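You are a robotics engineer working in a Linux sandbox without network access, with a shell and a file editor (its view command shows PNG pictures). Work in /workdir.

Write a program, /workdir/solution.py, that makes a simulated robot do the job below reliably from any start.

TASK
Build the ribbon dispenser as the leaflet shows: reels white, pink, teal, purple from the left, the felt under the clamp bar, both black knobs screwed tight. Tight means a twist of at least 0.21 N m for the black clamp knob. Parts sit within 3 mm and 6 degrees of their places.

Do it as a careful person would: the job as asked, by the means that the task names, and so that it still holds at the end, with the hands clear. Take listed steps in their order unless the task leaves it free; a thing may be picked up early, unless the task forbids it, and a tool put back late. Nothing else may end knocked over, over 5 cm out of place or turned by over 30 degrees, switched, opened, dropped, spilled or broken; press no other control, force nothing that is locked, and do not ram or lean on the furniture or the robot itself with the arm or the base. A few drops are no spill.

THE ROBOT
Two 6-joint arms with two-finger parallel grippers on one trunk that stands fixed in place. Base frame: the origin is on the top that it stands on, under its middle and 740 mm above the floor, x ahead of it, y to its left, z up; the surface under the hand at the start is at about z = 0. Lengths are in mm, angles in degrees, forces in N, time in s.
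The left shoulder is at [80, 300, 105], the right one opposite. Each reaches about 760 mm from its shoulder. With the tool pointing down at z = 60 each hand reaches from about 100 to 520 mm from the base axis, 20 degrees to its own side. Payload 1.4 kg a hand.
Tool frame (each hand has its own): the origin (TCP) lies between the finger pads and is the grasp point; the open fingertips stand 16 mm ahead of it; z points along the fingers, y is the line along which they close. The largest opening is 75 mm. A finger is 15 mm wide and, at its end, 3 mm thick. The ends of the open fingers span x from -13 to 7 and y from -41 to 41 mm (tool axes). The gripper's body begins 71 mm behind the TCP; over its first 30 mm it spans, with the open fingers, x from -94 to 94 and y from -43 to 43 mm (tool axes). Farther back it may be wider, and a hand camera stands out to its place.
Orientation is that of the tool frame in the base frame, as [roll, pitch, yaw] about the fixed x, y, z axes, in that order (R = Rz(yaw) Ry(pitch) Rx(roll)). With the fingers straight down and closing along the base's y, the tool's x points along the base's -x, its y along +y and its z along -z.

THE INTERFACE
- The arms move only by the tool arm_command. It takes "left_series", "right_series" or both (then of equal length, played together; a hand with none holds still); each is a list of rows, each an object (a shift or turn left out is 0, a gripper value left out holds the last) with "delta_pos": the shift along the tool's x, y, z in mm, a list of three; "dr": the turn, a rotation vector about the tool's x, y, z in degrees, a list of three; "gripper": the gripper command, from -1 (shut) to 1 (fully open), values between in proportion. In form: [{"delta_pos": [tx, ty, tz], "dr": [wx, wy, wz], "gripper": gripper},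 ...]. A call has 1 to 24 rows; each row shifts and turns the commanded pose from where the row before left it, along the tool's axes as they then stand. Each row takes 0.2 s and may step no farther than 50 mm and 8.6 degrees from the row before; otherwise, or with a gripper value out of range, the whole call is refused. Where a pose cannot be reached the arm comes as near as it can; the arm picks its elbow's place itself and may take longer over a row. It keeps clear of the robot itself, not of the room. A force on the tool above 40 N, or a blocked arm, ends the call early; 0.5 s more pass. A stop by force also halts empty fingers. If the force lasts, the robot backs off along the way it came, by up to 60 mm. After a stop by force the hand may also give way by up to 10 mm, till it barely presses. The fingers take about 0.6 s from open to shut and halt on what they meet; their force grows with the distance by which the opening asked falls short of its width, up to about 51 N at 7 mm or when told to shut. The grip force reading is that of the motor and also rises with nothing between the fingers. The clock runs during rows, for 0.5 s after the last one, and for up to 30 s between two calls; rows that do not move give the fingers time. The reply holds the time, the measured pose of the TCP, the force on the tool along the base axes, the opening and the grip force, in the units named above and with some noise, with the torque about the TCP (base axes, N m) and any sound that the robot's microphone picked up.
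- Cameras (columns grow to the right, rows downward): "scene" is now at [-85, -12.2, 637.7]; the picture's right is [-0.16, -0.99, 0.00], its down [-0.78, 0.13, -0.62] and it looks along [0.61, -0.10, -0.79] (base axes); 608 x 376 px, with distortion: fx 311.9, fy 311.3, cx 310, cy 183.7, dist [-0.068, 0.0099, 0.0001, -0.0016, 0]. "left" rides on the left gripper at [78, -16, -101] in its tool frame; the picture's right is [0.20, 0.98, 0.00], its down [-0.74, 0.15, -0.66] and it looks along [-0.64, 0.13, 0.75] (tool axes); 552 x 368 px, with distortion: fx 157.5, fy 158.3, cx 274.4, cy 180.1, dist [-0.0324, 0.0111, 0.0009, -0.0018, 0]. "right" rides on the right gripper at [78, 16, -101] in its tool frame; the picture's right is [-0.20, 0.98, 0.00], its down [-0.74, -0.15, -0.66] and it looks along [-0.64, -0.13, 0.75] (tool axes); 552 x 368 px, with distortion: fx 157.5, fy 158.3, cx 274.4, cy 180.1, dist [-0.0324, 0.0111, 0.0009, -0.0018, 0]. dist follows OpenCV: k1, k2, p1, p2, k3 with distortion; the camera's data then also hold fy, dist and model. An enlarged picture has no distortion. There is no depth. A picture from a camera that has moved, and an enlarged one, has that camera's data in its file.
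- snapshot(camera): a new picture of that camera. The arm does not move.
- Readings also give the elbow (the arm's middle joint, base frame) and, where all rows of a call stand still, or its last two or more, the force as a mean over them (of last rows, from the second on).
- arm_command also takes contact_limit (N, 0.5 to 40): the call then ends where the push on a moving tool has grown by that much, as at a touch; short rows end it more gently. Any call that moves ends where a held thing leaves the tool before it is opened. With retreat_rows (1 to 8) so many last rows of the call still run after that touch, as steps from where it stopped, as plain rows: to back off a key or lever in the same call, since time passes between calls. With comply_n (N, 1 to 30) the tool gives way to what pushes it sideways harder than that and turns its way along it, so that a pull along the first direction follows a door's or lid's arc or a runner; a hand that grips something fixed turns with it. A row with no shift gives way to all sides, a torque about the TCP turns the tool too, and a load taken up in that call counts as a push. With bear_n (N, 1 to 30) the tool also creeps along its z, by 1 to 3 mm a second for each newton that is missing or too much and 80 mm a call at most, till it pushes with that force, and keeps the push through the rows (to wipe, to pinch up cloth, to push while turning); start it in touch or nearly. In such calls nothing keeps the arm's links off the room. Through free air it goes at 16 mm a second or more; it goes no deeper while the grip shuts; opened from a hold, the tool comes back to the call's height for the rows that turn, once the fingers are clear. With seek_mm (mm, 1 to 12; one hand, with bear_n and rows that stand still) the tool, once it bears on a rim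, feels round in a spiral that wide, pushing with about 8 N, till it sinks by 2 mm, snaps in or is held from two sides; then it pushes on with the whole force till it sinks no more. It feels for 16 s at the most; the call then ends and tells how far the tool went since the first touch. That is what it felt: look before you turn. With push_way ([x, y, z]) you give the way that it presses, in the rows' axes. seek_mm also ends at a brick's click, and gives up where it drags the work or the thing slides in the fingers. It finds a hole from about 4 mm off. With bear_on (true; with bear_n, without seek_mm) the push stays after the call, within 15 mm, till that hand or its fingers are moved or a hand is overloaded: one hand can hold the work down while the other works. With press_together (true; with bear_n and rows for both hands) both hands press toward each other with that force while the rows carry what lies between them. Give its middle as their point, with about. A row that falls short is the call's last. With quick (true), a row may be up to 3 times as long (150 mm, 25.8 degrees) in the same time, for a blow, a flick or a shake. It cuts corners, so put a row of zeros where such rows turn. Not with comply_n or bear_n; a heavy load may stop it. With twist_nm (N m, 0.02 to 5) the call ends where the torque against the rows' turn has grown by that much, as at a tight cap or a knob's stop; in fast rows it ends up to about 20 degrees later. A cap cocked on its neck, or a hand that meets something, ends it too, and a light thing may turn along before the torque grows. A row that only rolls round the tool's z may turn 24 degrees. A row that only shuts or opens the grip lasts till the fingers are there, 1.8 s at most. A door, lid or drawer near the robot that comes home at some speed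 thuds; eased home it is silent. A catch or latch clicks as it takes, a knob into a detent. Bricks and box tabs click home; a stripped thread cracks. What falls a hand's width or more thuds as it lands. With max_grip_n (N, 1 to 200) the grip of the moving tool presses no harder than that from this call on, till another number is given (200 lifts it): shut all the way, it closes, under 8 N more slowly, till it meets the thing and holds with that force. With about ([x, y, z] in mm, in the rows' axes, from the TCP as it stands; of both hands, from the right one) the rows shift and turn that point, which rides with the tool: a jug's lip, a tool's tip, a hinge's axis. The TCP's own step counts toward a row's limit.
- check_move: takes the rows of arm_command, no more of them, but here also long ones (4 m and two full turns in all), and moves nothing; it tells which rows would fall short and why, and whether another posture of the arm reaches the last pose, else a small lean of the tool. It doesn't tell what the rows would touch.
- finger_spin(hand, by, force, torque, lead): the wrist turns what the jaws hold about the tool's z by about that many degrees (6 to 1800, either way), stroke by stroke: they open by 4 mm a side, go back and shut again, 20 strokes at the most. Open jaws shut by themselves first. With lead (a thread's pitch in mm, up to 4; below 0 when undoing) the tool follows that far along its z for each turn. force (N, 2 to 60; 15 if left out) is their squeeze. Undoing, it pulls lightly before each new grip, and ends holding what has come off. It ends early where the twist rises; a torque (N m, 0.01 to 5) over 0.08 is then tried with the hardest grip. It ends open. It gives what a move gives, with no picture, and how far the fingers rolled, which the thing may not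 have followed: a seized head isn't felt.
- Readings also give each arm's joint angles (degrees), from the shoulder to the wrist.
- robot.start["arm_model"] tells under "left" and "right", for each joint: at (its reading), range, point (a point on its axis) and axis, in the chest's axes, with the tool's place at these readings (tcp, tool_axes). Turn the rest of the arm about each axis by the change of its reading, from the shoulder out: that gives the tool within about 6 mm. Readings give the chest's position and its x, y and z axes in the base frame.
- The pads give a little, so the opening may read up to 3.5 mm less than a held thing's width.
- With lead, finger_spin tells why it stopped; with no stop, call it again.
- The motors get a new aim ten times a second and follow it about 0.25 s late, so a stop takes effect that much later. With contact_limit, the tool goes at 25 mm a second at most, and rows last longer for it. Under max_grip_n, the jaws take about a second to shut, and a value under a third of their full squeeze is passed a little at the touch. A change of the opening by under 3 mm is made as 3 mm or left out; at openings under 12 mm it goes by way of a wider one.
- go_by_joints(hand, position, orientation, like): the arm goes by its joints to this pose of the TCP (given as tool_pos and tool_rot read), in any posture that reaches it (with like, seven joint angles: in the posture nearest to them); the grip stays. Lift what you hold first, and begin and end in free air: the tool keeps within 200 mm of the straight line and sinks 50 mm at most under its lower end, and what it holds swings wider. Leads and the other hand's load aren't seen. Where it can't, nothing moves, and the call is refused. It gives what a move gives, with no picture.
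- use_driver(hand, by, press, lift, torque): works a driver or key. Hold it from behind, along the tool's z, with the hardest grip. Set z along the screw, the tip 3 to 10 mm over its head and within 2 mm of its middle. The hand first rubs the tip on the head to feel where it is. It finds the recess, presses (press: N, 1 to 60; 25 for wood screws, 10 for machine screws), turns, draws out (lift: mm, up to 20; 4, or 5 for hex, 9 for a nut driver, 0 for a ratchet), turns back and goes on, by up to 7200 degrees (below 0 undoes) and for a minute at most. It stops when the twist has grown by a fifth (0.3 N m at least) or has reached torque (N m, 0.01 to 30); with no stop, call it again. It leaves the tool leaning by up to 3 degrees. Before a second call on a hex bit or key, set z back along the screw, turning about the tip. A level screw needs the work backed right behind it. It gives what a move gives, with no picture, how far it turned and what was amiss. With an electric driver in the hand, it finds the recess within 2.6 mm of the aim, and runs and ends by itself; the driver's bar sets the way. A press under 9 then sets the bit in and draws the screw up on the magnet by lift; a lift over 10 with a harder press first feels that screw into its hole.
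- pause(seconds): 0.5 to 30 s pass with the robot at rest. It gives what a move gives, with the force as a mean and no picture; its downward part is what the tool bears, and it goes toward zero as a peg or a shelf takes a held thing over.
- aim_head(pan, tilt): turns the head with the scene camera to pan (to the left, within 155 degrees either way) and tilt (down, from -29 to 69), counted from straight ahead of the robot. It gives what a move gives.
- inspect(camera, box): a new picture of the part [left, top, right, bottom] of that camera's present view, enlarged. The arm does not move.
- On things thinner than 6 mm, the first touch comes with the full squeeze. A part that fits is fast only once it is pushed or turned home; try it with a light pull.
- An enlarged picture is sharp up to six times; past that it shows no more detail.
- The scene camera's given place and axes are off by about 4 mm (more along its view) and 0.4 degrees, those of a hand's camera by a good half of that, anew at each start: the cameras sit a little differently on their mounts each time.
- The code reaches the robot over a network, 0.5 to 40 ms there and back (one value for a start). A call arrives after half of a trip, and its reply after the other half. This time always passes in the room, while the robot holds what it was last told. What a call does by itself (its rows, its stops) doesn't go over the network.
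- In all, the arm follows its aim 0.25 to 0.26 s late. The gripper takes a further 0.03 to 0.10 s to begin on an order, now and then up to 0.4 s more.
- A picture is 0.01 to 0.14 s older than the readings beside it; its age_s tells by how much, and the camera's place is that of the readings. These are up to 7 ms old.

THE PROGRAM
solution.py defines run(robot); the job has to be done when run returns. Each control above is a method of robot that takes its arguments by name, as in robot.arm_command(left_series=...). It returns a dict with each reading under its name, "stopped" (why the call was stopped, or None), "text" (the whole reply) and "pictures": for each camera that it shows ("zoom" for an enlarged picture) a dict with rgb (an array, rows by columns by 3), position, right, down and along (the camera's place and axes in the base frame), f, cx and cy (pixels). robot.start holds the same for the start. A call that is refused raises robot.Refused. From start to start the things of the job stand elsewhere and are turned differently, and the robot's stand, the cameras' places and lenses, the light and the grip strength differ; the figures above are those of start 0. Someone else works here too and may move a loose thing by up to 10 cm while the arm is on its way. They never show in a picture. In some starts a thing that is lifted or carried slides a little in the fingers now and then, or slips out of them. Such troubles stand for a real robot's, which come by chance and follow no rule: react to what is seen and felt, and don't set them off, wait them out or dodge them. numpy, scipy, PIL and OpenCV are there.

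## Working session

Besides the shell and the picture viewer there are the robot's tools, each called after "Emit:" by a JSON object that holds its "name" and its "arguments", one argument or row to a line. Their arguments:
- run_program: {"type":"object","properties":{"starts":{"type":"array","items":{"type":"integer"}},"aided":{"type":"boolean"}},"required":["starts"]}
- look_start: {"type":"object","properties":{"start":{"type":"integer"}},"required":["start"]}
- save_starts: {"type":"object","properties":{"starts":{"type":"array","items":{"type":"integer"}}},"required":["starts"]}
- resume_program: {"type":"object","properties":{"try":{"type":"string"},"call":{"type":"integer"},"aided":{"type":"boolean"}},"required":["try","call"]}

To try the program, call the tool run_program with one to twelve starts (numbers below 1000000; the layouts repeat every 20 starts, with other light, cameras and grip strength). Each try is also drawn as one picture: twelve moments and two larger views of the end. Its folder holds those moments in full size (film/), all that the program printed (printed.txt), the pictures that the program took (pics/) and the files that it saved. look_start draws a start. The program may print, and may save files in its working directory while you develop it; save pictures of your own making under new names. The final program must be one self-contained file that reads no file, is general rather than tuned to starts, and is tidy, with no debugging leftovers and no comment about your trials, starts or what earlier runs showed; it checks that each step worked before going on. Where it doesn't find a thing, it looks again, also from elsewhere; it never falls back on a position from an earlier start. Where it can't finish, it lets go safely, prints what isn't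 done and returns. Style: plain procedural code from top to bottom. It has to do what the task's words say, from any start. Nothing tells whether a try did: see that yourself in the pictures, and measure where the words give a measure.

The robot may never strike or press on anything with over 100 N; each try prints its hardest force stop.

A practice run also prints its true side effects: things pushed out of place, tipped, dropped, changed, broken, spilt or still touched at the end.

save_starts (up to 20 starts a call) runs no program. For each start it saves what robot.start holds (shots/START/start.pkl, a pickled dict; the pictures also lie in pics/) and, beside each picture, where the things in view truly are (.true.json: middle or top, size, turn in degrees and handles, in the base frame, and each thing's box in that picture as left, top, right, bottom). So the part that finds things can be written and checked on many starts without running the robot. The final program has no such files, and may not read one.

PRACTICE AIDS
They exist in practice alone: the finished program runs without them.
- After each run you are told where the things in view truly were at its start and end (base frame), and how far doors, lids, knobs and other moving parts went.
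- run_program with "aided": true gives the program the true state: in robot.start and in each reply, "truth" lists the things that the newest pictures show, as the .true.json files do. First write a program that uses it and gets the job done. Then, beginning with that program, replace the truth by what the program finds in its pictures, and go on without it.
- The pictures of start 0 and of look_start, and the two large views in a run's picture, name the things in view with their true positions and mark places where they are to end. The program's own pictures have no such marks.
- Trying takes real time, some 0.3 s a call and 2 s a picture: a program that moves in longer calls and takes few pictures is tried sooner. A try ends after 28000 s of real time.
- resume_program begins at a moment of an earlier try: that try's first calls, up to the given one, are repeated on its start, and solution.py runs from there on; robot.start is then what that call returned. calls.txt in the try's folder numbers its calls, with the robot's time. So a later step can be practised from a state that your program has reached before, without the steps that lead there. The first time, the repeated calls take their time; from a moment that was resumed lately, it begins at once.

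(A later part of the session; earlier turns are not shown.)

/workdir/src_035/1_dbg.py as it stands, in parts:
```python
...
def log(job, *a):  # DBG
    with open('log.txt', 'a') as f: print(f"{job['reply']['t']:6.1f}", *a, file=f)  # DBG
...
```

View /tmp/m.png

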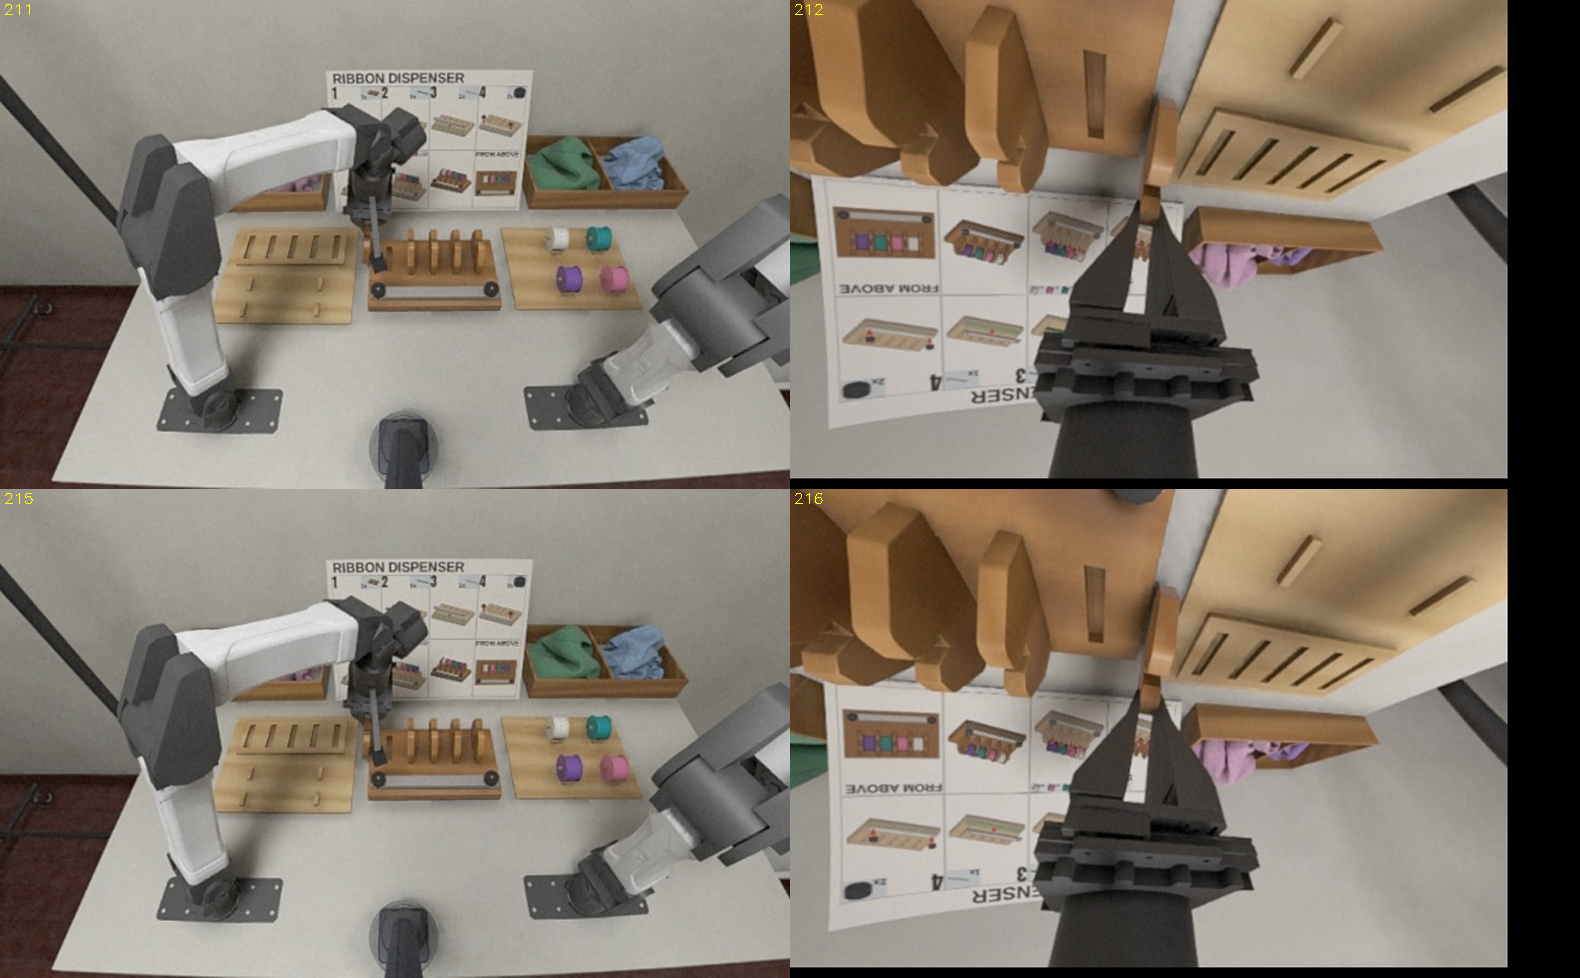

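```bash
cd /workdir && sed -n 1040,1060p runs/035_start71/log.txt | grep -E "send|travel" | cut -c1-200; ls runs/035_start71 | head -30; grep -n "668\.\|669\.\|698\." runs/035_start71/calls.txt | cut -c1-400 | head -12; python3 - <<'E'
import glob,re,numpy as np
for f in sorted(glob.glob('/workdir/runs/0[23][0-9]*/log.txt')):
    for l in open(f):
        m=re.match(r'\s*([\d.]+) send (\w+) (\d+) at \[(.*?)\] lag \[(.*?)\] F (\[.*?\])',l)
        if m and int(m[3])<=24 and 'stop' not in l and 'reach' not in l:
            lag=np.array(m[5].split(),float)
            if np.linalg.norm(lag[:3])>17: print(f[14:-8],l[:150].strip())
E
```

```text
 671.0 send left 6 at [357.17  63.4  149.05] lag [ 1.56 -4.76  2.33 -0.3  -0.37 -0.81] F [-2.2, 3.8, -3.7] w 11.2  ["left joints allow a turn about the tool's z of: [160.0, -80.0]"]
 671.0 travel left z 149 150 clear 30.0 room 10.0
 676.0 send left 22 at [125.32 487.49 148.45] lag [ 9.7   2.46  1.55 -0.05 -0.29 -0.86] F [0.4, -2.7, -0.8] w 11.2  ["left joints allow a turn about the tool's z of: [80.0, -170.0]"]
calls.txt
cp_bar.pkl
cp_felt.pkl
cp_knob1.pkl
cp_knob2.pkl
cp_mishap213.pkl
cp_mishap217.pkl
cp_pink.pkl
cp_purple.pkl
cp_teal.pkl
cp_upright1.pkl
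cp_upright2.pkl
cp_upright3.pkl
cp_upright4.pkl
cp_upright5.pkl
cp_white.pkl
film
film.png
log.txt
o
pics
printed.txt
solution.py
566:566 668.5 s arm_command
567:567 669.2 s arm_command
568:568 669.2 s snapshot
569:569 669.3 s snapshot
570:570 669.3 s snapshot
579:579 698.0 s arm_command
580:580 698.7 s arm_command
581:581 698.7 s snapshot
582:582 698.7 s snapshot
583:583 698.7 s snapshot
022_start0 629.4 send left 9 at [344.83  73.94 115.12] lag [-19.15 -86.61   9.5    4.21 -13.36  -2.05] F [8.1, -3.8, 3.1] w 28.1
022_start0 632.5 send left 4 at [364.91 163.12 138.84] lag [-20.76 -88.59  19.05   3.81 -12.78  -1.7 ] F [-1.3, 0.1, -0.7] w 42.2
025_start21 586.2 send left 14 at [ 363.09 -151.08   85.57] lag [ -6.3   -3.77 -15.95   0.56   1.99  -1.17] F [-2.2, 4.9, 1.3] w 11.2  ["left joints allow a turn
025_start21 589.9 send left 14 at [ 361.89 -152.99   85.36] lag [ -5.2   -2.54 -16.68   0.26   1.99  -0.94] F [-3.8, 9.6, 1.4] w 11.2  ["left joints allow a turn
025_start21 593.6 send left 14 at [ 364.09 -150.66   85.36] lag [ -6.29  -3.63 -17.43   0.48   2.19  -1.23] F [-3.1, 6.7, 1.9] w 11.2  ["left joints allow a turn
025_start21 597.3 send left 14 at [ 363.28 -151.54   85.41] lag [ -6.58  -3.87 -18.58   0.55   2.29  -1.22] F [-1.5, 3.0, 4.1] w 11.2  ["left joints allow a turn
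025_start21 601.0 send left 14 at [ 362.78 -152.34   85.39] lag [ -6.34  -3.29 -19.4    0.33   2.29  -1.13] F [1.2, -2.8, 6.6] w 11.2  ["left joints allow a turn
025_start21 604.6 send left 14 at [ 362.96 -151.6    84.84] lag [ -6.24  -3.46 -19.68   0.48   2.39  -1.28] F [-4.1, 9.3, 2.3] w 11.2  ["left joints allow a turn
025_start21 608.3 send left 14 at [ 363.25 -151.69   85.33] lag [ -6.43  -3.53 -20.73   0.47   2.59  -1.35] F [-2.8, 6.9, 2.8] w 11.2  ["left joints allow a turn
025_start30 97.7 send left 3 at [252.6  -91.8   54.36] lag [ -2.54   3.62 -18.26   1.32   1.49  -0.19] F [1.4, -1.7, 8.0] w 21.7  ["left joints allow a turn abo
025_start30 101.8 send left 15 at [251.96 -92.28  54.44] lag [ -2.62   6.25 -18.01   2.51   1.59  -0.05] F [-1.8, 2.9, 3.8] w 21.3  ["left joints allow a turn ab
025_start30 103.5 send left 3 at [252.91 -90.99  53.15] lag [ -3.81   7.52 -24.83   2.65   1.38  -0.43] F [1.3, -1.9, 9.5] w 21.7  ["left joints allow a turn abo
025_start30 107.6 send left 15 at [252.75 -92.25  53.84] lag [ -4.59  11.05 -23.06   3.85   1.82   0.18] F [-1.4, 2.2, 6.1] w 21.7  ["left joints allow a turn ab
025_start30 111.5 send left 14 at [253.17 -90.89  55.88] lag [ -5.65  12.86 -25.55   4.24   1.52   0.16] F [1.7, -1.3, 8.3] w 21.7  ["left joints allow a turn ab
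025_start30 115.4 send left 14 at [253.79 -91.32  55.53] lag [ -7.37  15.18 -28.94   4.82   1.88   0.33] F [0.6, -1.1, 9.4] w 21.7  ["left joints allow a turn ab
025_start30 119.5 send left 15 at [253.97 -92.27  54.78] lag [ -9.31  18.48 -32.4    6.2    2.85   0.52] F [-4.8, 7.1, 5.5] w 21.7  ["left joints allow a turn ab
025_start30 123.8 send left 16 at [254.62 -93.16  54.36] lag [-12.03  22.66 -36.32   7.19   3.38   0.7 ] F [-3.2, 6.5, 6.7] w 21.7  ["left joints allow a turn ab
025_start30 128.0 send left 15 at [254.43 -94.54  54.04] lag [-14.67  28.2  -40.85   8.39   3.89   0.81] F [1.3, -1.9, 9.9] w 21.7  ["left joints allow a turn ab
025_start30 132.3 send left 16 at [254.1  -95.38  52.79] lag [-16.98  34.6  -44.33  10.19   4.86   0.84] F [-3.5, 4.3, 8.1] w 21.7  ["left joints allow a turn ab
025_start30 136.6 send left 16 at [254.62 -93.8   52.5 ] lag [-19.88  39.91 -47.6   11.48   5.51   0.79] F [-1.7, 1.8, 9.3] w 21.7  ["left joints allow a turn ab
025_start30 140.7 send left 15 at [253.54 -93.68  52.73] lag [-21.78  45.84 -51.11  12.68   5.72   1.21] F [2.1, -1.8, 11.2] w 21.7  ["left joints allow a turn a
025_start30 145.1 send left 16 at [254.06 -92.75  51.76] lag [-24.13  50.76 -54.19  14.08   6.59   1.28] F [-1.5, 0.9, 9.8] w 21.7  ["left joints allow a turn ab
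025_start30 149.4 send left 16 at [253.81 -94.27  51.41] lag [-26.36  56.9  -58.11  15.51   7.6    1.53] F [-2.2, 0.7, 9.9] w 21.7  ["left joints allow a turn ab
025_start30 153.5 send left 15 at [253.59 -94.72  50.95] lag [-28.41  63.26 -62.37  16.73   7.67   1.79] F [-0.6, -2.3, 11.6] w 21.7  ["left joints allow a turn
025_start30 157.8 send left 16 at [253.22 -93.15  50.5 ] lag [-30.13  68.37 -65.68  17.98   8.7    2.1 ] F [-0.8, -1.2, 10.9] w 21.7  ["left joints allow a turn
025_start30 162.0 send left 16 at [252.89 -91.94  50.29] lag [-31.48  72.35 -69.17  18.89   9.19   2.24] F [-1.4, -1.6, 10.5] w 21.7  ["left joints allow a turn
025_start30 166.1 send left 15 at [252.53 -91.77  49.77] lag [-32.56  76.13 -72.83  19.77   8.75   2.6 ] F [0.5, -2.7, 13.3] w 21.7  ["left joints allow a turn a
027_start42 33.8 send left 3 at [266.6 -22.  160.4] lag [ -8.44 -13.07 -19.94   2.61   0.47  -4.91] F [0.9, -2.7, 2.1] w 75.0  ["left joints allow a turn about
027_start42 34.7 send left 2 at [266.3 -21.5 170.8] lag [ -8.14 -13.57 -20.34   3.     0.68  -4.94] F [-1.3, 1.2, -2.2] w 75.0  ["left joints allow a turn about
027_start42 36.5 send left 3 at [266.9 -20.8 161.7] lag [ -5.87 -15.15 -19.98   2.63   0.57  -5.08] F [3.8, -7.7, 5.2] w 75.0  ["left joints allow a turn about
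027_start42 37.4 send left 2 at [265.7 -21.3 171.3] lag [ -4.67 -14.65 -19.58   2.68   0.39  -5.05] F [6.0, -8.5, 4.4] w 75.0  ["left joints allow a turn about
027_start42 39.4 send left 3 at [267.8 -17.8 169.5] lag [ -8.42 -18.48 -27.64   4.02   0.69  -5.78] F [1.7, -2.2, 2.1] w 75.0  ["left joints allow a turn about
027_start42 40.5 send left 2 at [268.  -16.5 179.2] lag [ -8.62 -19.78 -27.34   4.06   0.54  -6.15] F [5.7, -9.6, 5.7] w 75.0  ["left joints allow a turn about
027_start42 45.3 send left 3 at [273.1 -17.9 176.5] lag [-15.06 -18.64 -38.19   5.86   1.18  -7.06] F [2.3, -2.2, 2.3] w 75.0  ["left joints allow a turn about
027_start42 46.3 send left 2 at [272.5 -16.9 187.9] lag [-14.46 -19.64 -39.59   6.24   1.5   -7.  ] F [-1.9, 3.7, -3.2] w 75.0  ["left joints allow a turn about
027_start42 48.1 send left 3 at [273.8 -17.1 178.4] lag [-12.02 -20.39 -36.94   5.38   1.33  -7.4 ] F [3.4, -4.8, 5.0] w 75.0  ["left joints allow a turn about
027_start42 49.0 send left 2 at [273.7 -16.6 187.7] lag [-11.92 -20.89 -36.24   5.53   1.07  -7.58] F [2.3, -5.2, 3.0] w 75.0  ["left joints allow a turn about
027_start42 51.0 send left 3 at [276.  -15.2 186.9] lag [-16.04 -18.89 -45.8    6.73   1.91  -8.23] F [0.9, -2.3, 2.4] w 75.0  ["left joints allow a turn about
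027_start42 51.9 send left 2 at [275.1 -13.8 195.8] lag [-15.14 -20.29 -44.7    6.78   1.56  -8.4 ] F [1.8, -2.8, 3.0] w 75.0  ["left joints allow a turn about
027_start42 56.6 send left 2 at [278.  -10.1 196. ] lag [-17.91 -27.54 -54.07   8.5    2.24  -9.94] F [2.3, -3.6, 3.5] w 75.0  ["left joints allow a turn about
027_start42 57.5 send left 2 at [277.3  -7.3 205.6] lag [-17.21 -30.34 -53.67   8.73   2.2  -10.07] F [6.1, -8.8, 6.5] w 75.0  ["left joints allow a turn about
027_start42 59.4 send left 2 at [280.4  -4.8 205.1] lag [-18.49 -30.84 -65.82   9.81   3.23 -11.52] F [1.9, -3.4, 3.8] w 75.0  ["left joints allow a turn about
027_start42 60.3 send left 2 at [280.9  -3.5 215.4] lag [-18.99 -32.14 -66.12   9.78   2.84 -11.82] F [0.3, -0.8, 0.0] w 75.0  ["left joints allow a turn about
027_start42 62.1 send left 2 at [282.3  -0.1 215.9] lag [-21.99 -35.49 -74.05  11.33   3.89 -12.39] F [4.6, -8.5, 6.7] w 75.0  ["left joints allow a turn about
027_start42 63.0 send left 2 at [280.4   1.6 225.3] lag [-20.09 -37.19 -73.45  11.39   3.58 -12.23] F [6.4, -7.5, 7.6] w 75.0  ["left joints allow a turn about
027_start42 68.3 send left 5 at [283.    9.6 228.9] lag [-24.63 -45.28 -90.11  13.51   4.63 -13.85] F [1.2, -2.7, 2.3] w 75.0  ["left joints allow a turn about
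027_start42 69.2 send left 2 at [282.   11.5 238.2] lag [-23.63 -47.18 -89.41  13.68   4.18 -13.94] F [1.8, -3.2, 2.2] w 75.0  ["left joints allow a turn about
027_start42 71.7 send left 5 at [284.   15.2 237.9] lag [-25.27 -49.35 -96.7   14.65   5.42 -15.28] F [5.8, -6.0, 7.2] w 75.0  ["left joints allow a turn about
027_start42 72.8 send left 2 at [282.8  18.3 247.6] lag [-24.07 -52.45 -96.4   14.8    5.31 -15.4 ] F [-4.7, 4.5, -6.7] w 75.0  ["left joints allow a turn about
027_start42 75.2 send left 5 at [284.7  19.5 246.1] lag [ -24.08  -53.85 -107.84   16.18    5.86  -16.47] F [1.0, -2.2, 3.6] w 75.0  ["left joints allow a turn
027_start42 76.2 send left 2 at [283.8  22.6 255.2] lag [ -23.18  -56.95 -106.94   16.24    5.73  -16.68] F [-3.5, 3.8, -6.1] w 75.0  ["left joints allow a turn
027_start42 81.1 send left 3 at [291.6  24.3 251.2] lag [ -30.22  -60.6  -109.28   17.59    5.6   -18.31] F [3.2, -5.4, 5.7] w 75.0  ["left joints allow a turn
027_start42 82.0 send left 2 at [288.9  27.1 259.7] lag [ -27.52  -63.4  -107.78   17.87    5.36  -18.06] F [3.9, -3.0, 2.1] w 75.0  ["left joints allow a turn
027_start42 84.1 send left 3 at [294.   27.7 257.5] lag [ -32.34  -63.8  -116.04   18.56    5.69  -19.45] F [1.0, -1.1, 2.8] w 75.0  ["left joints allow a turn
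027_start42 85.0 send left 2 at [293.4  30.5 266.1] lag [ -31.74  -66.6  -114.64   18.54    5.37  -19.56] F [1.4, -1.4, 0.9] w 75.0  ["left joints allow a turn
027_start42 87.0 send left 3 at [298.3  29.1 262.1] lag [ -38.02  -66.72 -122.53   19.16    5.71  -20.95] F [1.0, -1.7, 1.9] w 75.0  ["left joints allow a turn
027_start42 87.9 send left 2 at [296.6  32.5 270.8] lag [ -36.32  -70.12 -121.23   19.23    5.49  -20.99] F [2.8, -1.8, 3.1] w 75.0  ["left joints allow a turn
027_start42 91.0 send left 13 at [216.1 350.8 176.9] lag [ 83.9  -50.8   -6.9   18.98   6.09 -21.25] F [0.0, -1.5, -1.2] w 75.0  ["left joints allow a turn abou
027_start42 108.3 send left 3 at [ 380.2 -108.7  182.2] lag [-23.44 -39.85 -41.94   6.79   2.94  -6.95] F [-0.5, 3.6, -4.2] w 75.0  ["left joints allow a turn ab
027_start42 109.2 send left 2 at [ 381.2 -108.7  203. ] lag [-24.44 -39.85 -52.74   8.32   3.56  -7.01] F [2.3, -3.5, 3.9] w 75.0  ["left joints allow a turn abo
027_start42 111.0 send left 3 at [ 385.  -111.3  188.5] lag [-26.22 -39.39 -49.8    8.04   3.63  -7.11] F [-7.0, 11.7, -6.3] w 75.0  ["left joints allow a turn a
027_start42 112.0 send left 2 at [ 383.8 -110.8  198. ] lag [-25.02 -39.89 -49.3    7.93   3.26  -7.11] F [-0.3, 0.1, -1.0] w 75.0  ["left joints allow a turn ab
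027_start42 113.8 send left 3 at [ 384.1 -111.   185.2] lag [-24.33 -40.2  -45.15   7.01   3.15  -7.14] F [3.4, -9.0, 3.7] w 75.0  ["left joints allow a turn abo
027_start42 114.7 send left 2 at [ 384.6 -111.4  202.2] lag [-24.83 -39.8  -52.15   8.1    3.69  -7.13] F [-1.5, 3.9, -2.7] w 75.0  ["left joints allow a turn ab
027_start42 120.4 send left 3 at [ 383.7 -102.6  199.8] lag [-24.41 -47.06 -59.89   8.67   3.14  -9.57] F [-1.6, 5.0, -2.6] w 75.0  ["left joints allow a turn ab
027_start42 121.3 send left 2 at [ 383.4 -100.1  208.4] lag [-24.11 -49.56 -58.49   8.41   2.86  -9.88] F [-1.9, 5.7, -4.2] w 75.0  ["left joints allow a turn ab
027_start42 123.7 send left 3 at [385.9 -99.3 211. ] lag [-27.58 -51.94 -69.1   11.07   4.03 -10.9 ] F [-6.0, 9.2, -4.8] w 75.0  ["left joints allow a turn about
027_start42 124.7 send left 2 at [383.7 -97.3 218.2] lag [-25.38 -53.94 -66.3   10.43   3.67 -10.81] F [-1.0, 2.2, -1.7] w 75.0  ["left joints allow a turn about
027_start42 126.9 send left 3 at [385.6 -95.  213.5] lag [-28.67 -54.   -72.93  11.51   3.85 -12.11] F [-2.3, 4.0, -3.1] w 75.0  ["left joints allow a turn about
027_start42 127.8 send left 2 at [384.6 -91.9 219. ] lag [-27.67 -57.1  -68.43  10.18   3.27 -12.11] F [4.3, -6.7, 5.0] w 75.0  ["left joints allow a turn about
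027_start42 132.7 send left 3 at [387.  -83.3 229.6] lag [-30.62 -68.68 -90.31  13.55   4.12 -12.85] F [0.2, -2.7, 2.2] w 75.0  ["left joints allow a turn about
027_start42 133.6 send left 2 at [384.6 -80.2 240.3] lag [-28.22 -71.78 -91.01  13.17   4.06 -12.79] F [-3.4, 8.6, -5.7] w 75.0  ["left joints allow a turn about
027_start42 135.6 send left 3 at [388.8 -73.9 244.3] lag [ -32.11  -75.75 -102.47   14.77    5.31  -14.05] F [-2.6, 5.0, -4.8] w 75.0  ["left joints allow a turn
027_start42 136.6 send left 2 at [387.  -71.2 252.4] lag [ -30.31  -78.45 -100.57   14.24    5.04  -14.01] F [-3.5, 9.1, -7.5] w 75.0  ["left joints allow a turn
027_start42 139.2 send left 3 at [392.7 -65.6 250.3] lag [ -32.77  -83.05 -109.19   15.25    5.34  -15.48] F [4.0, -6.0, 4.3] w 75.0  ["left joints allow a turn
027_start42 140.1 send left 2 at [390.6 -62.8 266.2] lag [ -30.67  -85.85 -115.09   15.66    5.66  -15.47] F [-2.0, 4.3, -3.3] w 75.0  ["left joints allow a turn
027_start42 145.2 send left 3 at [393.6 -59.4 260.1] lag [ -35.48  -89.24 -120.15   16.56    5.72  -17.09] F [1.8, -3.6, 1.9] w 75.0  ["left joints allow a turn
027_start42 146.1 send left 2 at [393.8 -55.1 275.6] lag [ -35.68  -93.54 -125.65   17.22    6.05  -17.41] F [1.7, -4.2, 0.1] w 75.0  ["left joints allow a turn
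027_start42 148.2 send left 3 at [398.1 -56.  271.8] lag [ -39.25  -92.62 -131.09   18.88    6.89  -18.15] F [3.6, -6.5, 4.8] w 75.0  ["left joints allow a turn
027_start42 149.1 send left 2 at [396.5 -50.1 285.5] lag [ -37.65  -98.52 -134.79   19.08    7.14  -18.46] F [0.4, 0.5, -1.8] w 75.0  ["left joints allow a turn
027_start42 151.1 send left 3 at [401.8 -50.9 285.2] lag [ -42.05  -99.55 -146.54   21.17    8.45  -19.74] F [1.4, -0.9, 0.4] w 75.0  ["left joints allow a turn
027_start42 152.1 send left 2 at [399.  -46.8 296.6] lag [ -39.25 -103.65 -147.94   21.36    8.58  -19.73] F [-3.5, 8.5, -7.7] w 75.0  ["left joints allow a turn
027_start42 156.8 send left 2 at [398.8 -32.7 312.4] lag [ -40.57 -117.75 -171.9    24.57    9.49  -21.83] F [0.7, 0.2, 1.5] w 75.0  ["left joints allow a turn a
027_start42 157.7 send left 2 at [395.3 -28.4 319.8] lag [ -37.07 -122.05 -169.3    23.79    9.12  -21.88] F [-2.4, 7.6, -9.4] w 75.0  ["left joints allow a turn
027_start42 159.5 send left 2 at [396.9 -22.2 326.5] lag [ -38.72 -127.35 -186.06   26.36   11.05  -23.12] F [0.6, 1.0, -0.4] w 75.0  ["left joints allow a turn
027_start42 160.7 send left 2 at [394.7 -16.  332.9] lag [ -36.52 -133.55 -182.46   25.64   10.72  -23.3 ] F [3.8, -8.8, 8.2] w 75.0  ["left joints allow a turn
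027_start42 162.7 send left 2 at [395.5  -9.5 326.7] lag [ -37.79 -139.13 -188.37   26.57   10.77  -25.26] F [1.3, -3.0, 1.3] w 75.0  ["left joints allow a turn
027_start42 163.6 send left 2 at [392.   -4.9 341.5] lag [ -34.29 -143.73 -193.17   27.2    11.17  -25.37] F [-2.3, 4.6, -5.4] w 75.0  ["left joints allow a turn
< truncated lines 125-314 >
....22 -28.18 -66.08   0.13  10.87  -2.82] F [3.3, 6.1, 19.8] w 11.2  ["left joints allow a turn
033_start67 654.0 send left 7 at [ 352.52 -110.94   98.96] lag [-50.06 -27.56 -72.13   0.71  12.57  -3.27] F [4.7, 7.1, 21.4] w 11.2  ["left joints allow a turn
033_start67 656.2 send left 7 at [ 352.04 -110.6    97.07] lag [-54.63 -27.3  -76.4    0.82  13.9   -3.45] F [5.4, 5.9, 24.2] w 11.2  ["left joints allow a turn
033_start67 658.0 send left 5 at [ 351.59 -110.66   97.78] lag [-58.9  -26.87 -90.91   1.44  15.59  -3.42] F [3.6, 7.5, 26.8] w 11.2  ["left joints allow a turn
033_start67 660.7 send left 9 at [ 352.83 -111.41  101.06] lag [-54.13 -27.1  -77.6    1.14  13.87  -3.19] F [1.0, 11.6, 21.5] w 11.2  ["left joints allow a turn
033_start67 662.9 send left 7 at [ 350.88 -110.23   96.46] lag [-57.96 -27.1  -81.45   1.43  15.02  -3.34] F [4.8, 6.4, 24.6] w 11.2  ["left joints allow a turn
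033_start67 665.1 send left 7 at [ 352.68 -110.56   97.38] lag [-64.43 -26.8  -86.58   2.    16.65  -3.62] F [4.3, 9.0, 25.3] w 11.2  ["left joints allow a turn
033_start67 667.4 send left 7 at [ 352.31 -110.67   94.8 ] lag [-70.71 -26.44 -89.05   2.53  17.84  -3.31] F [3.2, 12.6, 25.2] w 11.2  ["left joints allow a turn
033_start67 669.6 send left 7 at [ 351.94 -110.84   94.5 ] lag [-76.77 -25.92 -91.24   3.    18.66  -3.16] F [3.4, 15.2, 23.9] w 11.2  ["left joints allow a turn
033_start67 671.8 send left 7 at [ 350.48 -110.95   96.74] lag [-81.44 -25.29 -95.64   3.81  19.52  -3.07] F [5.5, 12.9, 27.0] w 11.2  ["left joints allow a turn
033_start67 674.5 send left 7 at [ 356.43 -107.49  107.93] lag [ -92.28  -27.91 -110.97    4.78   22.24   -3.48] F [-5.8, 12.0, 0.7] w 11.1  ["left joints allow
033_start67 676.1 send left 4 at [ 350.26 -107.32   97.05] lag [ -97.02  -30.53 -125.16    5.09   22.78   -3.76] F [2.2, -0.1, 11.2] w 11.1  ["left joints allow
033_start67 678.8 send left 9 at [ 350.41 -108.92   97.72] lag [ -92.08  -28.61 -110.67    4.92   22.13   -3.27] F [-4.5, 10.7, 0.5] w 11.1  ["left joints allow
033_start67 681.0 send left 7 at [ 349.49 -108.62   97.53] lag [ -95.96  -30.38 -115.76    4.65   22.51   -3.9 ] F [1.3, 3.0, 6.3] w 11.1  ["left joints allow a
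033_start67 683.3 send left 7 at [ 349.27 -108.14   97.68] lag [ -99.58  -32.8  -120.87    4.58   23.35   -3.91] F [5.0, -1.6, 10.9] w 11.1  ["left joints allow
033_start67 685.5 send left 7 at [ 349.65 -108.3    97.14] lag [-103.59  -35.09 -125.41    4.38   23.87   -3.95] F [3.6, -0.1, 11.4] w 11.1  ["left joints allow
033_start67 687.7 send left 7 at [ 349.01 -108.53   97.09] lag [-106.98  -37.17 -129.82    4.2    24.58   -3.95] F [-4.6, 13.9, 7.4] w 11.1  ["left joints allow
033_start67 690.0 send left 7 at [ 349.9  -108.12   97.28] lag [-111.3   -39.71 -134.42    4.22   25.23   -4.08] F [4.5, 1.0, 14.1] w 11.1  ["left joints allow a
033_start67 692.2 send left 7 at [ 349.71 -108.21   97.01] lag [-115.44  -42.17 -138.67    4.18   25.81   -4.05] F [2.8, 2.6, 15.9] w 11.1  ["left joints allow a
033_start67 693.9 send left 4 at [ 350.9  -110.34   96.15] lag [-120.65  -42.77 -151.44    5.01   26.37   -3.45] F [-4.0, 10.5, 16.7] w 11.1  ["left joints allow
033_start67 696.5 send left 9 at [ 350.26 -108.9    97.98] lag [-115.44  -41.47 -138.57    3.57   25.76   -4.09] F [-0.7, 8.7, 13.5] w 11.1  ["left joints allow
033_start67 698.9 send left 8 at [ 350.52 -110.29   96.97] lag [-120.22  -41.4  -142.59    4.61   26.66   -3.78] F [4.1, 3.6, 17.6] w 11.1  ["left joints allow a
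033_start67 701.4 send left 8 at [ 350.72 -110.24   96.59] lag [-125.38  -41.28 -146.26    5.56   27.26   -3.57] F [-1.7, 10.9, 14.4] w 11.1  ["left joints allow
033_start67 703.8 send left 8 at [ 349.82 -109.43   96.64] lag [-129.84  -41.8  -150.02    4.89   27.55   -4.24] F [2.4, 8.0, 18.2] w 11.1  ["left joints allow a
033_start67 706.2 send left 8 at [ 350.02 -110.49   96.91] lag [-134.25  -41.53 -153.79    5.84   28.81   -4.06] F [4.5, 6.0, 19.6] w 11.1  ["left joints allow a
033_start67 708.7 send left 8 at [ 350.93 -110.94   96.46] lag [-139.66  -40.83 -157.17    6.2    29.76   -3.96] F [-0.3, 11.5, 19.0] w 11.1  ["left joints allow
033_start67 711.1 send left 8 at [ 350.58 -111.08   96.46] lag [-144.88  -39.89 -160.58    6.68   30.85   -4.01] F [1.6, 7.9, 21.6] w 11.2  ["left joints allow a
033_start67 712.8 send left 4 at [ 349.98 -110.7    94.64] lag [-149.55  -39.36 -171.63    6.76   31.8    -3.99] F [2.1, 7.8, 25.6] w 11.2  ["left joints allow a
033_start67 715.4 send left 9 at [ 351.6  -112.09   98.6 ] lag [-144.78  -39.29 -160.38    6.25   31.18   -3.81] F [-0.7, 12.1, 19.8] w 11.2  ["left joints allow
033_start67 717.8 send left 8 at [ 350.31 -110.4    94.88] lag [-150.44  -39.32 -162.21    6.55   32.08   -3.98] F [5.4, 5.5, 25.5] w 11.2  ["left joints allow a
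033_start67 720.3 send left 8 at [ 351.06 -111.72   97.54] lag [-156.86  -38.1  -166.56    7.27   33.26   -4.1 ] F [0.2, 13.4, 23.2] w 11.2  ["left joints allow
033_start67 722.7 send left 8 at [ 350.18 -110.65   92.28] lag [-162.39  -38.02 -165.68    7.12   34.04   -3.93] F [0.8, 12.8, 25.0] w 11.2  ["left joints allow
033_start67 725.1 send left 8 at [ 350.69 -111.31   94.44] lag [-168.45  -37.24 -166.91    7.29   34.9    -3.85] F [2.9, 11.4, 26.2] w 11.2  ["left joints allow
033_start67 727.6 send left 8 at [ 350.8  -111.32   96.01] lag [-174.66  -36.43 -169.66    7.77   35.77   -3.86] F [3.5, 12.3, 26.6] w 11.2  ["left joints allow
033_start67 730.5 send left 8 at [ 354.9  -108.33  107.2 ] lag [-185.13  -38.4  -183.33    8.56   38.52   -4.35] F [-2.0, 4.3, 2.2] w 11.1  ["left joints allow a
033_start67 732.1 send left 4 at [ 351.04 -110.67   96.97] lag [-191.57  -38.27 -196.44    8.95   39.35   -4.01] F [1.8, -1.8, 8.3] w 11.1  ["left joints allow a
033_start67 734.8 send left 9 at [ 350.54 -109.7    97.12] lag [-185.43  -38.7  -183.43    8.68   38.3    -4.27] F [-1.5, 5.3, 2.2] w 11.1  ["left joints allow a
033_start67 737.2 send left 8 at [ 350.78 -110.26   96.65] lag [-190.83  -39.22 -186.6     8.98   39.25   -4.42] F [0.9, -0.2, 7.5] w 11.1  ["left joints allow a
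033_start67 739.6 send left 8 at [ 351.   -110.93   96.12] lag [-196.58  -39.02 -189.27    9.64   40.14   -4.36] F [-2.0, 5.5, 5.5] w 11.1  ["left joints allow a
033_start67 742.2 send left 8 at [ 350.71 -111.02   96.13] lag [-201.92  -38.75 -191.87   10.06   40.76   -4.13] F [-4.4, 9.6, 5.6] w 11.1  ["left joints allow a
033_start67 744.6 send left 8 at [ 350.87 -111.18   96.25] lag [-207.52  -38.35 -194.61   10.29   41.45   -4.09] F [-5.0, 9.5, 7.8] w 11.1  ["left joints allow a
033_start67 747.0 send left 8 at [ 350.82 -111.05   96.44] lag [-213.1   -38.06 -197.48   10.6    42.44   -4.14] F [-2.9, 9.2, 8.9] w 11.1  ["left joints allow a
033_start67 749.5 send left 8 at [ 350.89 -110.81   96.15] lag [-218.76  -38.08 -200.12   10.87   43.16   -4.39] F [-2.3, 9.7, 10.9] w 11.1  ["left joints allow
033_start67 751.3 send left 4 at [ 351.6  -111.1    96.24] lag [-225.13  -37.86 -212.3    11.1    43.83   -4.53] F [0.3, 3.5, 16.0] w 11.1  ["left joints allow a
033_start67 753.9 send left 9 at [ 351.07 -111.03   96.86] lag [-219.06  -37.88 -200.22   10.88   43.14   -4.1 ] F [-0.2, 7.9, 10.9] w 11.1  ["left joints allow
033_start67 756.4 send left 8 at [ 350.77 -110.73   96.32] lag [-225.42  -36.83 -202.96   11.24   43.89   -4.46] F [-1.3, 8.4, 13.4] w 11.1  ["left joints allow
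033_start67 758.8 send left 8 at [ 350.37 -110.77   96.24] lag [-231.36  -35.82 -205.54   11.79   44.98   -4.92] F [0.5, 7.9, 15.3] w 11.1  ["left joints allow a
033_start67 761.2 send left 8 at [ 350.79 -111.15   96.33] lag [-237.77  -34.51 -208.26   12.34   45.88   -4.8 ] F [2.9, 2.7, 17.7] w 11.1  ["left joints allow a
033_start67 763.6 send left 8 at [ 350.67 -110.92   95.84] lag [-244.1   -33.33 -210.5    12.89   46.62   -5.03] F [-0.6, 8.4, 18.7] w 11.1  ["left joints allow
033_start67 766.1 send left 8 at [ 350.54 -110.83   95.94] lag [-250.23  -32.33 -212.76   13.34   47.3    -5.22] F [2.4, 7.4, 21.5] w 11.1  ["left joints allow a
033_start67 768.5 send left 8 at [ 350.69 -111.28   96.35] lag [-256.54  -30.88 -215.37   13.7    48.29   -5.35] F [0.9, 9.9, 21.2] w 11.1  ["left joints allow a
033_start67 770.1 send left 4 at [ 350.37 -110.86   91.5 ] lag [-262.6   -29.93 -222.7    13.38   48.73   -5.18] F [-1.0, 9.3, 24.5] w 11.1  ["left joints allow
033_start67 772.7 send left 9 at [ 351.77 -111.89  100.91] lag [-256.74  -30.78 -215.17   13.69   48.27   -5.15] F [-0.8, 11.0, 22.2] w 11.1  ["left joints allow
033_start67 775.1 send left 8 at [ 349.82 -110.55   94.89] lag [-262.5   -31.36 -216.36   13.87   48.95   -5.23] F [1.9, 10.2, 23.6] w 11.1  ["left joints allow
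033_start67 777.6 send left 8 at [ 350.95 -111.79   94.62] lag [-269.42  -30.76 -217.24   14.07   49.61   -5.21] F [0.0, 12.0, 22.9] w 11.1  ["left joints allow
033_start67 780.0 send left 8 at [ 350.45 -111.61   92.83] lag [-275.84  -30.32 -216.33   13.97   50.3    -5.07] F [1.4, 10.1, 25.1] w 11.1  ["left joints allow
034_start0 146.9 send left 17 at [367.47  64.97 108.18] lag [-10.33 -77.98  -8.5    0.15  -1.48  -0.25] F [-1.6, 1.4, -0.9] w 0.0 the held thing left the tool (
034_start0 182.2 send right 18 at [ 363.19 -236.16  161.78] lag [-27.09 247.78  -1.46   1.3   -1.23  -1.33] F [-0.4, -0.9, 0.2] w 0.0 the held thing left the to
034_start0 214.2 send left 17 at [235.28 275.22  83.61] lag [  19.05 -309.92   -9.3    -0.93    0.7     0.35] F [0.2, 0.0, 0.0] w 0.0 the held thing left the to
034_start0 248.5 send right 19 at [ 404.4  -220.62   99.47] lag [-149.73  271.43  -17.06    1.59   -0.09    0.4 ] F [0.3, -0.3, -1.5] w 0.0 the held thing left
034_start1 92.9 send left 15 at [371.86 -17.24 115.96] lag [-14.09 -87.92 -14.16   1.23  -0.45   0.86] F [0.2, 0.8, 1.0] w 10.7 the held thing left the tool (i
034_start1 163.4 send left 15 at [298.07 194.91  82.91] lag [ -33.23 -230.83   -6.6     0.51   -0.18    2.18] F [-1.1, 0.8, 0.0] w 0.0 the held thing left the t
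034_start1 228.1 send left 15 at [390.06 108.85 109.14] lag [ -30.48 -171.34   -8.26   -0.3    -3.26    1.23] F [-0.9, 1.9, -0.8] w 0.0 the held thing left the
034_start1 261.1 send right 14 at [ 300.04 -251.3   162.62] lag [ 34.75 126.17  -1.77   3.53 -10.4   -4.41] F [-0.6, -0.9, -0.5] w 0.0 the held thing left the t
034_start2 159.5 send left 15 at [328.92 161.04 110.26] lag [ -13.14 -171.86  -12.89    1.14   -2.73   -3.31] F [-0.3, 0.7, -1.3] w 0.0 the held thing left the
034_start2 193.4 send right 18 at [ 314.88 -329.38  162.53] lag [-14.35 248.61  -3.51  -0.59  -3.9    0.52] F [1.1, -0.7, 0.9] w 0.6 the held thing left the too
034_start2 257.2 send right 19 at [ 300.88 -242.96  128.03] lag [-79.96 289.61 -47.27   0.19  -2.36  -0.12] F [-1.7, -0.1, 0.1] w 0.0 the held thing left the to
034_start2 288.8 send left 15 at [315.91  86.59 110.06] lag [ -3.97 -56.94  -9.61   0.67  -1.45  -1.21] F [-1.0, 0.7, -0.2] w 0.0 the held thing left the tool (
034_start2 325.0 send right 18 at [296.6  -47.69 162.24] lag [-4.65 54.2  -1.6   0.19 -1.33  0.3 ] F [-0.7, -0.4, -0.7] w 0.0 the held thing left the tool (inje
034_start3 164.9 send left 17 at [334.8  132.46 109.11] lag [ -24.77 -255.52   -7.75    1.02   -0.21   -2.25] F [-0.2, 1.2, -0.3] w 0.0 the held thing left the
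034_start3 197.3 send right 14 at [ 220.3  -430.88  160.87] lag [ 64.28 193.99  -3.93  -1.19   1.62   0.57] F [0.4, 1.0, -1.4] w 0.0 the held thing left the too
034_start3 262.8 send right 11 at [ 233.25 -268.17  121.19] lag [-23.24  -3.59 -35.91   0.05   0.24  -0.39] F [0.9, 1.1, 0.2] w 0.0 the held thing left the tool
034_start3 294.1 send left 17 at [334.28 178.14 111.37] lag [ -26.17 -258.14   -9.82    0.53   -0.87   -2.56] F [-0.6, 0.5, -0.5] w 0.0 the held thing left the
034_start4 169.2 send right 18 at [ 297.05 -215.59  161.72] lag [-12.7  159.79  -7.39  -2.01  -4.72  -0.83] F [-0.2, -0.5, -0.1] w 0.0 the held thing left the t
034_start4 240.6 send right 17 at [ 264.45 -290.41  122.97] lag [-59.97 270.28 -43.4   -3.24   1.05  -0.44] F [0.1, 0.0, -0.2] w 0.0 the held thing left the too
034_start4 271.2 send left 17 at [320.68   0.87 110.39] lag [-14.79 -76.86  -6.66  -0.28  -1.26   1.22] F [-0.2, 1.4, -1.9] w 0.0 the held thing left the tool (
034_start4 305.5 send right 18 at [ 305.16 -357.76  161.35] lag [-22.51 214.06  -3.01  -1.9   -2.78  -1.58] F [-0.5, -0.9, 0.9] w 0.0 the held thing left the to
034_start5 159.3 send right 20 at [333.16 -65.04 163.8 ] lag [ 8.11 26.79 -5.01 -0.24 -0.82 -0.09] F [-1.3, -0.2, -0.5] w 0.0 the held thing left the tool (inje
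034_start5 196.3 send left 17 at [278.36  93.22  83.16] lag [ -18.58 -127.37    0.24    0.13    2.38    0.46] F [-0.6, 1.1, -0.4] w 0.0 the held thing left the
034_start5 268.8 send left 17 at [413.32 280.06 107.83] lag [ -56.64 -298.78   -6.55   -1.66    1.1     1.62] F [-1.0, 1.2, -0.6] w 0.0 the held thing left the
034_start5 301.3 send right 14 at [ 298.65 -251.67  161.47] lag [ 41.34 124.76  -3.87   1.31  -9.46   0.28] F [-1.5, -0.4, -1.4] w 0.0 the held thing left the t
034_start6 82.4 send left 17 at [372.82 -14.66 109.73] lag [ -6.25 -86.01 -10.36   5.97   5.23   1.77] F [-1.3, 2.7, -1.1] w 0.0 the held thing left the tool (
034_start6 114.9 send right 18 at [ 364.99 -293.91  162.85] lag [-21.39 206.78  -4.05  -1.49  -2.24  -0.05] F [-0.1, -0.6, -0.7] w 0.0 the held thing left the t
034_start6 147.6 send left 17 at [250.33 148.53  84.52] lag [  21.23 -181.17  -14.7     0.46   -1.21    3.15] F [-0.5, 0.8, 0.5] w 0.0 the held thing left the t
034_start6 183.7 send right 17 at [ 326.34 -126.16  129.26] lag [-59.77 164.97 -47.41  -0.94  -0.76   0.4 ] F [-0.3, -1.5, 0.4] w 0.0 the held thing left the to
034_start6 253.1 send right 18 at [ 355.86 -100.56  163.29] lag [ -8.83 103.76  -3.    -0.8   -2.31  -0.08] F [0.5, -0.6, -0.2] w 0.0 the held thing left the to
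034_start8 144.8 send left 15 at [384.1  116.87 107.74] lag [ -23.79 -175.31   -6.54    0.61   -0.85   -0.52] F [-1.9, 1.2, -0.1] w 0.0 the held thing left the
034_start8 210.1 send left 15 at [247.46 140.17  84.62] lag [  12.75 -172.86   -6.3     0.06    1.27   -1.13] F [-0.5, 1.6, -0.8] w 0.0 the held thing left the
034_start8 282.3 send left 15 at [363.58  13.03 120.81] lag [ -3.16 -28.44 -18.44  -6.01   1.64  -0.05] F [-0.5, 4.9, 4.0] w 11.3 the held thing left the tool (
034_start8 285.1 send left 7 at [358.64 -33.6  159.56] lag [ 2.66 22.88  5.51  6.14 -1.18  0.19] F [-3.1, 4.2, -2.5] w 42.1  ["left joints allow a turn about th
034_start8 309.8 send right 18 at [ 356.88 -274.52  163.41] lag [-19.   192.72   0.29  -0.13  -1.99   0.  ] F [1.4, 0.4, -0.4] w 0.0 the held thing left the too
035_start71 668.5 send left 15 at [359.8   57.75 107.39] lag [ -0.79 -29.17  -7.08  -5.78   0.27  -1.23] F [4.4, -1.9, 8.3] w 11.2  ["left joints allow a turn ab
035_start71 698.0 send left 23 at [350.42  57.2  105.64] lag [  8.61 -28.67  -5.38  -5.92  -1.31  -0.95] F [2.3, 1.5, 5.7] w 11.2  ["left joints allow a turn abo
```

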